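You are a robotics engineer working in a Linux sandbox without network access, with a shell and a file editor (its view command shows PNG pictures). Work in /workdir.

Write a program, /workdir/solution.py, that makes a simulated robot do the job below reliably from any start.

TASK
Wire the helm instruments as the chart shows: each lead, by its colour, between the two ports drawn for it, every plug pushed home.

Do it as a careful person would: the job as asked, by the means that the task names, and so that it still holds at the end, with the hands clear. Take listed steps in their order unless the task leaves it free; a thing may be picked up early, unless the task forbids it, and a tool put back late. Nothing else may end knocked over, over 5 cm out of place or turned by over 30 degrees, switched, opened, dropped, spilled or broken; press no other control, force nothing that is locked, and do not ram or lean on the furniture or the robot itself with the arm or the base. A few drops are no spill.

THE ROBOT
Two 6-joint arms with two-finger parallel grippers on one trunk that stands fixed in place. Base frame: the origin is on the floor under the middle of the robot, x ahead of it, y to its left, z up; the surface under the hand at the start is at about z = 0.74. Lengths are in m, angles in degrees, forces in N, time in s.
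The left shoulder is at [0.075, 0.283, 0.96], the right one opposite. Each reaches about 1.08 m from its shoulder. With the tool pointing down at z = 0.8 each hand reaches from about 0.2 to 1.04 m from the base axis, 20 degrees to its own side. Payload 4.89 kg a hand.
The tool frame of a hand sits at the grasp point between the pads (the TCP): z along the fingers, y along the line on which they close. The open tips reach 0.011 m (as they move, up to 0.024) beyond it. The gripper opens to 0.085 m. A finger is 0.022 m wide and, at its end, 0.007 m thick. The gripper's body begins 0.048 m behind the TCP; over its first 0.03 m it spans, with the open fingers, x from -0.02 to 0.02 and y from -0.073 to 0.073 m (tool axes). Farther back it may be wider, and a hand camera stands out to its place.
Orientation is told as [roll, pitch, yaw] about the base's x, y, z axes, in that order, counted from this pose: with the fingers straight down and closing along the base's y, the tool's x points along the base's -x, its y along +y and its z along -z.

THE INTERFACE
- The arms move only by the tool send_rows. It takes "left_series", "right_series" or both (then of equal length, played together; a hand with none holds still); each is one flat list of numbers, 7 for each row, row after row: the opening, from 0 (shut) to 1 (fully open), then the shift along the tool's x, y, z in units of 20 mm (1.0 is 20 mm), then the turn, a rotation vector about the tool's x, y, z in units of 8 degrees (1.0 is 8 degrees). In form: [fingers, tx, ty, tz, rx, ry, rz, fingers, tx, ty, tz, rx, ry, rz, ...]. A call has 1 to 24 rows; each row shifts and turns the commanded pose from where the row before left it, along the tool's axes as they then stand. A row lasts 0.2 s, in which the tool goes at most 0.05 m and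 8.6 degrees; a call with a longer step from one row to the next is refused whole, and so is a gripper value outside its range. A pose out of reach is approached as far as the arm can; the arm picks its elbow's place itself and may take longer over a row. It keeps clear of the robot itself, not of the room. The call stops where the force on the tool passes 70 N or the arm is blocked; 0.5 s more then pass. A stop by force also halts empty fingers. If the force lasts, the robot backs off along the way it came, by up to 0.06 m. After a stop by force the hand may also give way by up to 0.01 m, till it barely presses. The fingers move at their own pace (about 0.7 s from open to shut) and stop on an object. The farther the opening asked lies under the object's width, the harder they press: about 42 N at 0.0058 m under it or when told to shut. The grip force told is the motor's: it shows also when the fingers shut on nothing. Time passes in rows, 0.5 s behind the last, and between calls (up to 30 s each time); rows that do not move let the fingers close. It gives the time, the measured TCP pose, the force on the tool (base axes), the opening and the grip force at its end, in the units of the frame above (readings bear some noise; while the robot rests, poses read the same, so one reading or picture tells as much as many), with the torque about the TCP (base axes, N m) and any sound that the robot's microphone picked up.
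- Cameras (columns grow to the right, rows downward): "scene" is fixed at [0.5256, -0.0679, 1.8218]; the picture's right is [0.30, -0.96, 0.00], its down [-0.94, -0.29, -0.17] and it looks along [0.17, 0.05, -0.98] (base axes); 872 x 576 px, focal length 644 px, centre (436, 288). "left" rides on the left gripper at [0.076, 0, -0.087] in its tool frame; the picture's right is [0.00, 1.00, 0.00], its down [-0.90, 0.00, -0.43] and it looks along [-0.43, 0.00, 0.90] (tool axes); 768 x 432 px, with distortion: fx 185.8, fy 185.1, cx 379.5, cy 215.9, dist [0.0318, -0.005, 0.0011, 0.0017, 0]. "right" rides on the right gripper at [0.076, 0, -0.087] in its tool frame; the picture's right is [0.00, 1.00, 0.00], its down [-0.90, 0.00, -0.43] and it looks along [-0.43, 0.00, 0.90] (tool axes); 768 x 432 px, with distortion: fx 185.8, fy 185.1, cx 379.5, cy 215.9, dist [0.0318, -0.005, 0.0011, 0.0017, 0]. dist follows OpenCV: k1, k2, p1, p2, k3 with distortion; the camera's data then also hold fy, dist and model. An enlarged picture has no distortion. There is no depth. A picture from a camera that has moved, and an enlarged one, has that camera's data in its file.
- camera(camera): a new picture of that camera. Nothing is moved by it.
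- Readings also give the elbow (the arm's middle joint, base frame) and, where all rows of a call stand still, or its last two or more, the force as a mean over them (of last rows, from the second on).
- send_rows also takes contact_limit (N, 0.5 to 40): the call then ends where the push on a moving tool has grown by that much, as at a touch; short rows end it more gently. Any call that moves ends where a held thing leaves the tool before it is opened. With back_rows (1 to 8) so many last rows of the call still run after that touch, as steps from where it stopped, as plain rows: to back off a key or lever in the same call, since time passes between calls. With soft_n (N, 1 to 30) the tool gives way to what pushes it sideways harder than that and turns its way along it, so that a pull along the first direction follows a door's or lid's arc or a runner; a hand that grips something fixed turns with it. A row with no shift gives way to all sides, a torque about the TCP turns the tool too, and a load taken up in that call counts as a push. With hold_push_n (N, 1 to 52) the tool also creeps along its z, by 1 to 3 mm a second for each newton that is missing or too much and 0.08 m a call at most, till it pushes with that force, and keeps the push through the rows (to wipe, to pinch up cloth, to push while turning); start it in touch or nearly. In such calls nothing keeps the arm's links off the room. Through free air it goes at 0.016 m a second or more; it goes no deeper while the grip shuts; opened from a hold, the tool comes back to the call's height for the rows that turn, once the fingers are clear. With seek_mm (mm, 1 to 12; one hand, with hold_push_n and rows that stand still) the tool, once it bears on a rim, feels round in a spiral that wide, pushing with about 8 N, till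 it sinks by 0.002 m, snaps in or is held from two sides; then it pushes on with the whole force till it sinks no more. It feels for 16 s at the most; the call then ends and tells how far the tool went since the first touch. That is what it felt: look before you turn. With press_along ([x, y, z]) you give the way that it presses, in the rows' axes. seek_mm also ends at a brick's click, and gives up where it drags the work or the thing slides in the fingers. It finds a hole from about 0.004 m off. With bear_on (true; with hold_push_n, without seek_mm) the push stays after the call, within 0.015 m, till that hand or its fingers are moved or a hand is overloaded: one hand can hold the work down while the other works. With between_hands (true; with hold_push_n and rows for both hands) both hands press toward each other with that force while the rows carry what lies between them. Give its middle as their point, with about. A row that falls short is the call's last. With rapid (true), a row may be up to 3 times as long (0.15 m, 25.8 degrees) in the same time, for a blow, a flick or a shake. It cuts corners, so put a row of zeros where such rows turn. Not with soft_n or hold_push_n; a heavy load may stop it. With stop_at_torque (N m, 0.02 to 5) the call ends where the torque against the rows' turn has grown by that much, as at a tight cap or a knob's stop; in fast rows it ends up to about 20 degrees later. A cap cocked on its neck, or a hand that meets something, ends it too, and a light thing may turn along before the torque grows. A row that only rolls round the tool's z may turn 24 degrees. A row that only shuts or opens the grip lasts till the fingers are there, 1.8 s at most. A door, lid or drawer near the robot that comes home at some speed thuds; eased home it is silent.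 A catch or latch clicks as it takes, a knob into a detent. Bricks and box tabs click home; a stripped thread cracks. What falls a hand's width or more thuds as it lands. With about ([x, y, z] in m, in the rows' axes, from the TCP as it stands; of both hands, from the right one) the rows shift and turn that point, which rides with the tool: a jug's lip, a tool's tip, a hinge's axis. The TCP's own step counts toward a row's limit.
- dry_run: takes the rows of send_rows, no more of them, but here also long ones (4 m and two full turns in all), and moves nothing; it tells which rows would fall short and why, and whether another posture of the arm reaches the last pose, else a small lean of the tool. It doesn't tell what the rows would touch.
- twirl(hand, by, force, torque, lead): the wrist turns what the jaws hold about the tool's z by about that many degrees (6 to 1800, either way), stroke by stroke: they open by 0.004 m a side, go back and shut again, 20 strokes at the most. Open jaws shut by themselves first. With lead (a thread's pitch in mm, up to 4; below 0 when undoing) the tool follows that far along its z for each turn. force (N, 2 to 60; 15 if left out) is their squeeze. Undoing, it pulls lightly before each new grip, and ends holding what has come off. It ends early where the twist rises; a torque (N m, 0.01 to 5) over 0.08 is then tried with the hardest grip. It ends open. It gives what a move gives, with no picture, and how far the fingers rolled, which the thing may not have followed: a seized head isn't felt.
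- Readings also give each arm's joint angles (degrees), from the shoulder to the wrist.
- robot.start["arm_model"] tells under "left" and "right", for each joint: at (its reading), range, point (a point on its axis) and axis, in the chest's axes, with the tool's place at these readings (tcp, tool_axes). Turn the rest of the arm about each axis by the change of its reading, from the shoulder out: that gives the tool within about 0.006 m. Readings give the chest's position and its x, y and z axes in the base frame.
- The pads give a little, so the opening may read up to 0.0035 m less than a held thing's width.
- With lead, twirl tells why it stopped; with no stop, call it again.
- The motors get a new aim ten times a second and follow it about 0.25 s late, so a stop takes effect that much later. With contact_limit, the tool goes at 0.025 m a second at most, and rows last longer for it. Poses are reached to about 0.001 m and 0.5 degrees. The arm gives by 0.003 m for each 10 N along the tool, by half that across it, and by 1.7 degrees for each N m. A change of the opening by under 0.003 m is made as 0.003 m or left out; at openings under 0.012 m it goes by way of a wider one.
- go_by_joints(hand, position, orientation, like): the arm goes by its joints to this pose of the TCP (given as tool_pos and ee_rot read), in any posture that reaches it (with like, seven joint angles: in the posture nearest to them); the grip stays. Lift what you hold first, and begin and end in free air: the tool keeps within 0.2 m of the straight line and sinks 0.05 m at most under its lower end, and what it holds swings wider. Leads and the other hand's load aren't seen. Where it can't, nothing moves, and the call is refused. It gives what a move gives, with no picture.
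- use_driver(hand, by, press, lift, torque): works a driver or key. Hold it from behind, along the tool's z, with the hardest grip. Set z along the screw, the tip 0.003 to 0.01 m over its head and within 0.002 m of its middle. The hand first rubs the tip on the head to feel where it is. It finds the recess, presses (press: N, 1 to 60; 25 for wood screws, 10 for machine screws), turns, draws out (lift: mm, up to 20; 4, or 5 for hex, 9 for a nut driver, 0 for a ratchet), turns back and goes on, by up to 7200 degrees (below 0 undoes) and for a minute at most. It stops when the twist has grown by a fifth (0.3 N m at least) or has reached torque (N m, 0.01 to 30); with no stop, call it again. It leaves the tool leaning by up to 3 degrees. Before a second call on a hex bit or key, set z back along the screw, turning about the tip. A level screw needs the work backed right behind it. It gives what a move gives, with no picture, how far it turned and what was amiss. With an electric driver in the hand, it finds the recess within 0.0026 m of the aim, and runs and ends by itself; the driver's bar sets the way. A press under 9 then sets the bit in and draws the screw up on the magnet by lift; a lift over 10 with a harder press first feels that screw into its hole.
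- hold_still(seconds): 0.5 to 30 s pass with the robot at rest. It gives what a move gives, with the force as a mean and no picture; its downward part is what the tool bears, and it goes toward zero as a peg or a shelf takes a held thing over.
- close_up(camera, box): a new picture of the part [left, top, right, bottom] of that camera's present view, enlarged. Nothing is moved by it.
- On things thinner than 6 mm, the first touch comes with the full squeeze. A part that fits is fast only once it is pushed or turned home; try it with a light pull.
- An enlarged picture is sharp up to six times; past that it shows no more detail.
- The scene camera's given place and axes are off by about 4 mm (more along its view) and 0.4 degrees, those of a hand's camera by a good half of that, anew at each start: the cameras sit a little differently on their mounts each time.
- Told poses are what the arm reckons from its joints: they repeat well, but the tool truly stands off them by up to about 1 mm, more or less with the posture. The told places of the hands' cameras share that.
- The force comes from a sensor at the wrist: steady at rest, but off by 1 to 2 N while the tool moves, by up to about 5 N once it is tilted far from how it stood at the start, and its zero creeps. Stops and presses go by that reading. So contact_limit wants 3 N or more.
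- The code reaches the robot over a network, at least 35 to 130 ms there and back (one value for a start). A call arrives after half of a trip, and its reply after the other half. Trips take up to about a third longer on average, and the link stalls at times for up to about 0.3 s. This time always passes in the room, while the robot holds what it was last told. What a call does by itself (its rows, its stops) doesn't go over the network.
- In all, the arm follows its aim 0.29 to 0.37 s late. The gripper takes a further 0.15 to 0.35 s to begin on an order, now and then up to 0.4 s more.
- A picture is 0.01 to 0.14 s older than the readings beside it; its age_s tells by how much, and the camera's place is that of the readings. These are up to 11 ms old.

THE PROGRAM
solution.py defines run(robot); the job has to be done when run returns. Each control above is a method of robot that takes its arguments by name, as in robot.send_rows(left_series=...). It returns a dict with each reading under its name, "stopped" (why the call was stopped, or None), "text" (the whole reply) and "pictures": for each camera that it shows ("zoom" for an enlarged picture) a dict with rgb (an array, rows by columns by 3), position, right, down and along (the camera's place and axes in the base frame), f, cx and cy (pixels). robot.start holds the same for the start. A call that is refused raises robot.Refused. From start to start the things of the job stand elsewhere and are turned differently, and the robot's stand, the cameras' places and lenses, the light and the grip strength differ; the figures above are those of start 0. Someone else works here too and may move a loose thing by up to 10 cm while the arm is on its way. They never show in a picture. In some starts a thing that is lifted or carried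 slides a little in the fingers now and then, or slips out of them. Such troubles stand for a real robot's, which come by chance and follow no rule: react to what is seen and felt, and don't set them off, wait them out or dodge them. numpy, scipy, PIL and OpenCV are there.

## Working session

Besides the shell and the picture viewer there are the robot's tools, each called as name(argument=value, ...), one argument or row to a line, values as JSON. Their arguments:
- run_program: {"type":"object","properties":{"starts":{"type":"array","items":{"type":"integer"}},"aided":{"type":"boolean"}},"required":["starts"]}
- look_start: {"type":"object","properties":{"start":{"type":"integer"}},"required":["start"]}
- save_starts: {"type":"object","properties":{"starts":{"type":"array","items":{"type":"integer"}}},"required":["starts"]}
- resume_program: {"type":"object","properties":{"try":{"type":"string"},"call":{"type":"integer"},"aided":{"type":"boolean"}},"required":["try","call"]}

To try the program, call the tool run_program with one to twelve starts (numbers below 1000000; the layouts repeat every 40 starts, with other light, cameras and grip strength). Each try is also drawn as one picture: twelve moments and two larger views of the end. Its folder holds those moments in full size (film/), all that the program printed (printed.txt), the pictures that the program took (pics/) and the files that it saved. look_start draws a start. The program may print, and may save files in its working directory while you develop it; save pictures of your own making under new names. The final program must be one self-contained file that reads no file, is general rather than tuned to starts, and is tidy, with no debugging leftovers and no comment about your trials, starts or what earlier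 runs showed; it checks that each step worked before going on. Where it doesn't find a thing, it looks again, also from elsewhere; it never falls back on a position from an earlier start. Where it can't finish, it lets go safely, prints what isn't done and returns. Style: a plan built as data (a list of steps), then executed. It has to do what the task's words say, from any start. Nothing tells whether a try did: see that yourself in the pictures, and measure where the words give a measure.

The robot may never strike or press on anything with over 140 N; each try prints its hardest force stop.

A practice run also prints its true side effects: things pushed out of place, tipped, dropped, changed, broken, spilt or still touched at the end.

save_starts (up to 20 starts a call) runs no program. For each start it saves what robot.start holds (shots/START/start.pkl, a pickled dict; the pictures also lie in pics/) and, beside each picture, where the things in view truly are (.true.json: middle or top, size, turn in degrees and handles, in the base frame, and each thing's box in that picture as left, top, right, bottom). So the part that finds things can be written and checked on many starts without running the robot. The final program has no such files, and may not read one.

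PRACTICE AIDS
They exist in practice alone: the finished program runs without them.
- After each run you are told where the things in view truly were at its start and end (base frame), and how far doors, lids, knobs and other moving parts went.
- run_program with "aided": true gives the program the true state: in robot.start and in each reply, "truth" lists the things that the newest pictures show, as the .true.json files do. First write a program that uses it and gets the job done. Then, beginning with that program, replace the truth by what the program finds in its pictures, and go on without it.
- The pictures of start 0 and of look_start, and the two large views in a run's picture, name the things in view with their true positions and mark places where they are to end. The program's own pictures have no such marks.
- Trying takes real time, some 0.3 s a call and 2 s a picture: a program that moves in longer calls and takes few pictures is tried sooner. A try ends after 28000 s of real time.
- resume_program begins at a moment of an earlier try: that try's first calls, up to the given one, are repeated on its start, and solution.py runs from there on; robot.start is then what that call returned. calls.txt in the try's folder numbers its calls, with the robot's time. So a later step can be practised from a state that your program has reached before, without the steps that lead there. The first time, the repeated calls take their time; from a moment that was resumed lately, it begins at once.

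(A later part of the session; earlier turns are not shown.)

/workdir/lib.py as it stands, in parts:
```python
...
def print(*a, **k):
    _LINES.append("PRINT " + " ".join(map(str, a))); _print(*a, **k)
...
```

View /workdir/tmp/ends018.png

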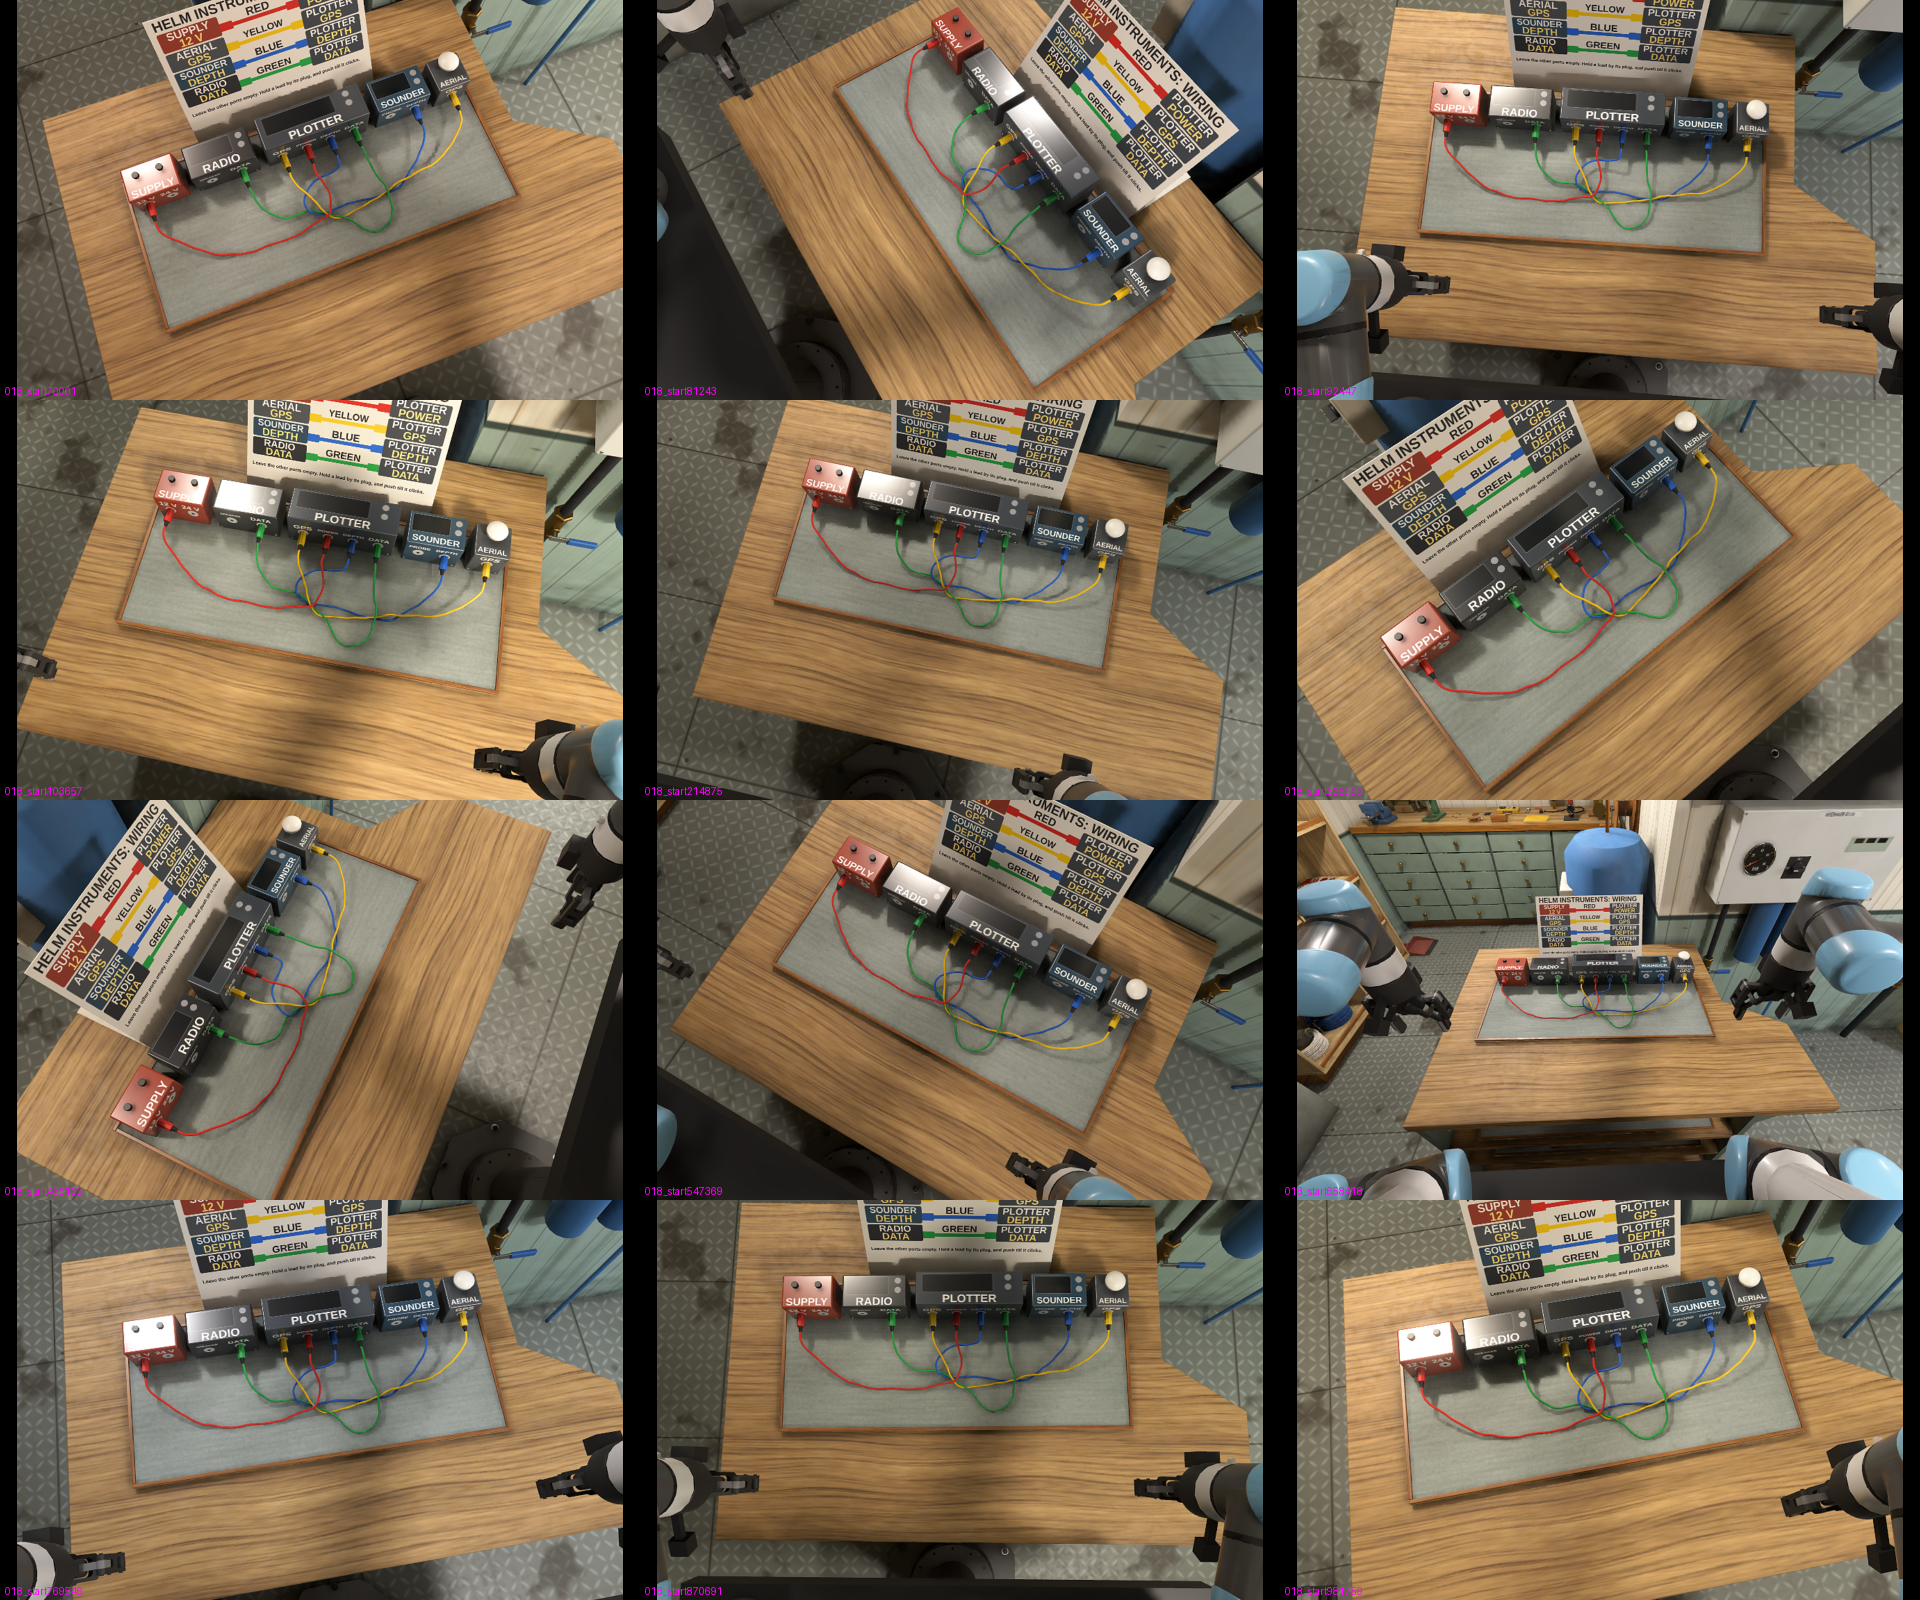

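View /workdir/runs/018_start870691/film.png

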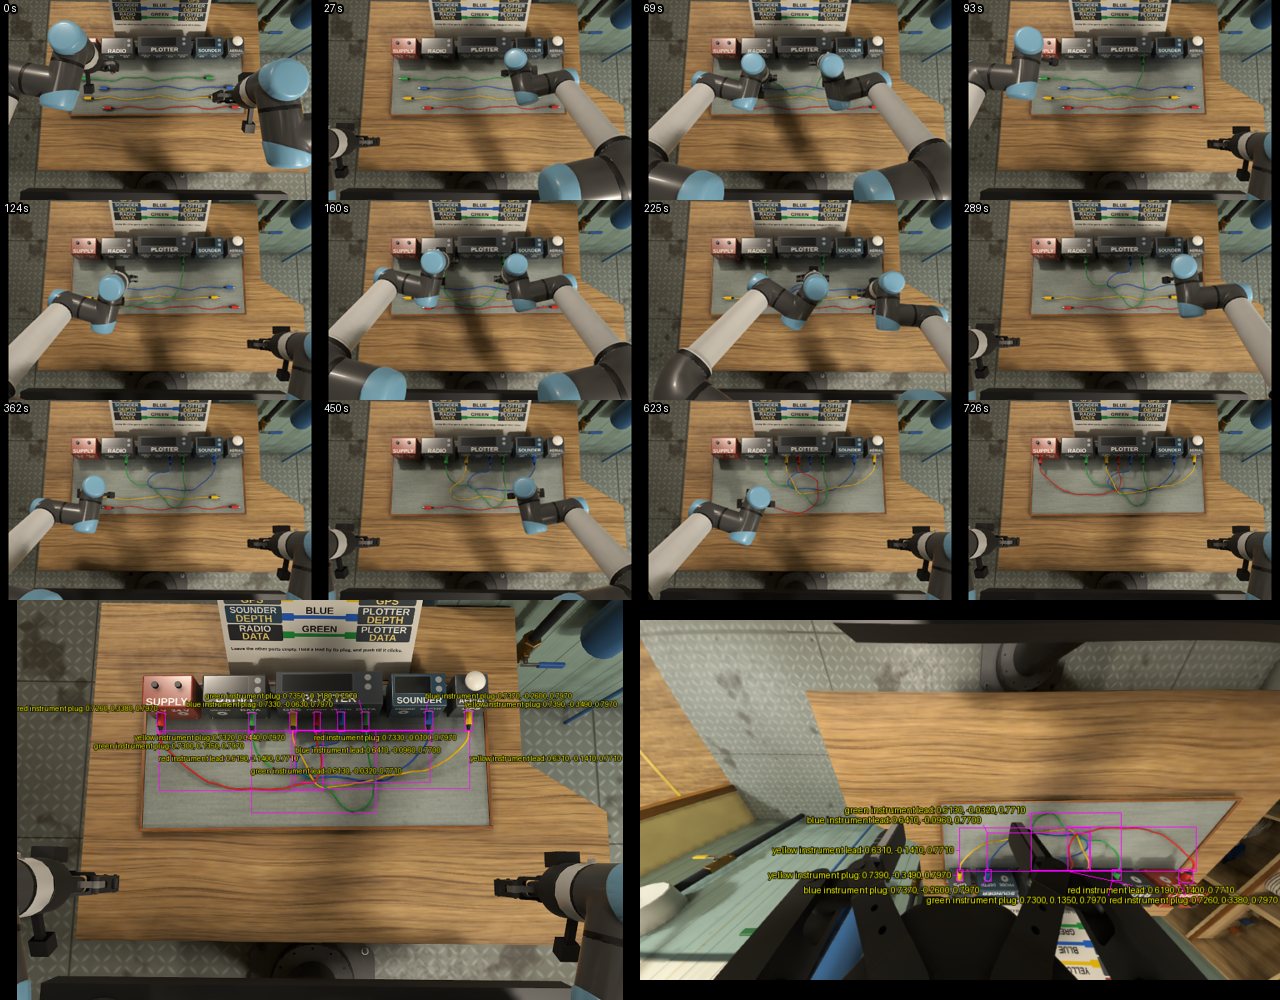

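```bash
cd /workdir && head -8 runs/018_start70001/calls.txt | cut -c1-220; echo ...; for r in runs/017_* runs/018_*; do echo "$r same_file=$(cmp -s $r/solution.py solution.py && echo yes || echo no) thud=$(grep -ci thud $r/calls.txt) left=$(grep -ci 'left the' $r/calls.txt) seek=$(grep -c seek $r/calls.txt) click=$(grep -ci click $r/calls.txt) refused=$(grep -ci refus $r/calls.txt)"; done; grep -nE '#' solution.py | cut -c1-140; grep -nE 'open\(|np\.load|pickle|imwrite|truth' solution.py; cp solution.py tmp/sol_v018.py
python3 - <<'E'
import numpy as np
# board shift, from the green lead's two start plugs and the row of seated plugs
S={20001:((800,364),(806,-205),(877,375),(888,-311)),70001:((800,364),(806,-205),(877,375),(883,-311)),658418:((711,327),(706,-242),(799,334),(782,-352)),92447:((645,418),(643,-151),(722,428),(729,-258)),81243:((703,389),(705,-180),(780,399),(780,-287)),769546:((698,317),(692,-252),(774,327),(766,-360))}
for k,(a,b,c,d) in S.items(): print(k,'left end',np.subtract(c,a),'right end',np.subtract(d,b))
E
```

```text
1 2.3 s send_rows
2 2.4 s close_up
3 2.9 s close_up
4 5.3 s send_rows
5 5.4 s camera
6 5.5 s camera
7 8.7 s send_rows
8 12.0 s send_rows
...
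runs/017_start20001 same_file=yes thud=0 left=0 seek=0 click=0 refused=0
runs/018_start103657 same_file=yes thud=0 left=0 seek=0 click=0 refused=0
runs/018_start214875 same_file=yes thud=0 left=0 seek=0 click=0 refused=0
runs/018_start325990 same_file=yes thud=0 left=0 seek=0 click=0 refused=0
runs/018_start436122 same_file=yes thud=0 left=0 seek=0 click=0 refused=0
runs/018_start547369 same_file=yes thud=0 left=0 seek=0 click=0 refused=0
runs/018_start658418 same_file=yes thud=0 left=0 seek=0 click=0 refused=0
runs/018_start70001 same_file=yes thud=0 left=0 seek=0 click=0 refused=0
runs/018_start769546 same_file=yes thud=0 left=0 seek=0 click=0 refused=0
runs/018_start81243 same_file=yes thud=0 left=0 seek=0 click=0 refused=0
runs/018_start870691 same_file=yes thud=0 left=0 seek=0 click=0 refused=0
runs/018_start92447 same_file=yes thud=0 left=0 seek=0 click=0 refused=0
runs/018_start981759 same_file=yes thud=0 left=0 seek=0 click=0 refused=0
18:# The chart: each lead's colour and the two ports drawn for it.
26:# The board's frame: origin on the row of ports, x into the instruments, y to the left, z up. Lengths in m.
37:# A plug's frame: origin in the middle of its eight-sided body, x toward the pin.
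40:# The robot.
48:# The way of working.
55:# Where the hands look from, in the board's frame: both hands' x, the left hand's y, the right hand's y.
59:# ---------------------------------------------------------------- geometry
165:# ---------------------------------------------------------------- fitting outlines to pictures
339:# ---------------------------------------------------------------- finding the board and the plugs
490:# ---------------------------------------------------------------- the hands
617:# ---------------------------------------------------------------- the job
691:    # ------------------------------------------------ looking
735:    # ------------------------------------------------ picking up, carrying and laying down
838:    # ------------------------------------------------ plugging in
1009:    # ------------------------------------------------ the steps of the plan
1042:# ---------------------------------------------------------------- the plan
20001 left end [77 11] right end [  82 -106]
70001 left end [77 11] right end [  77 -106]
658418 left end [88  7] right end [  76 -110]
92447 left end [77 10] right end [  86 -107]
81243 left end [77 10] right end [  75 -107]
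769546 left end [76 10] right end [  74 -108]
```

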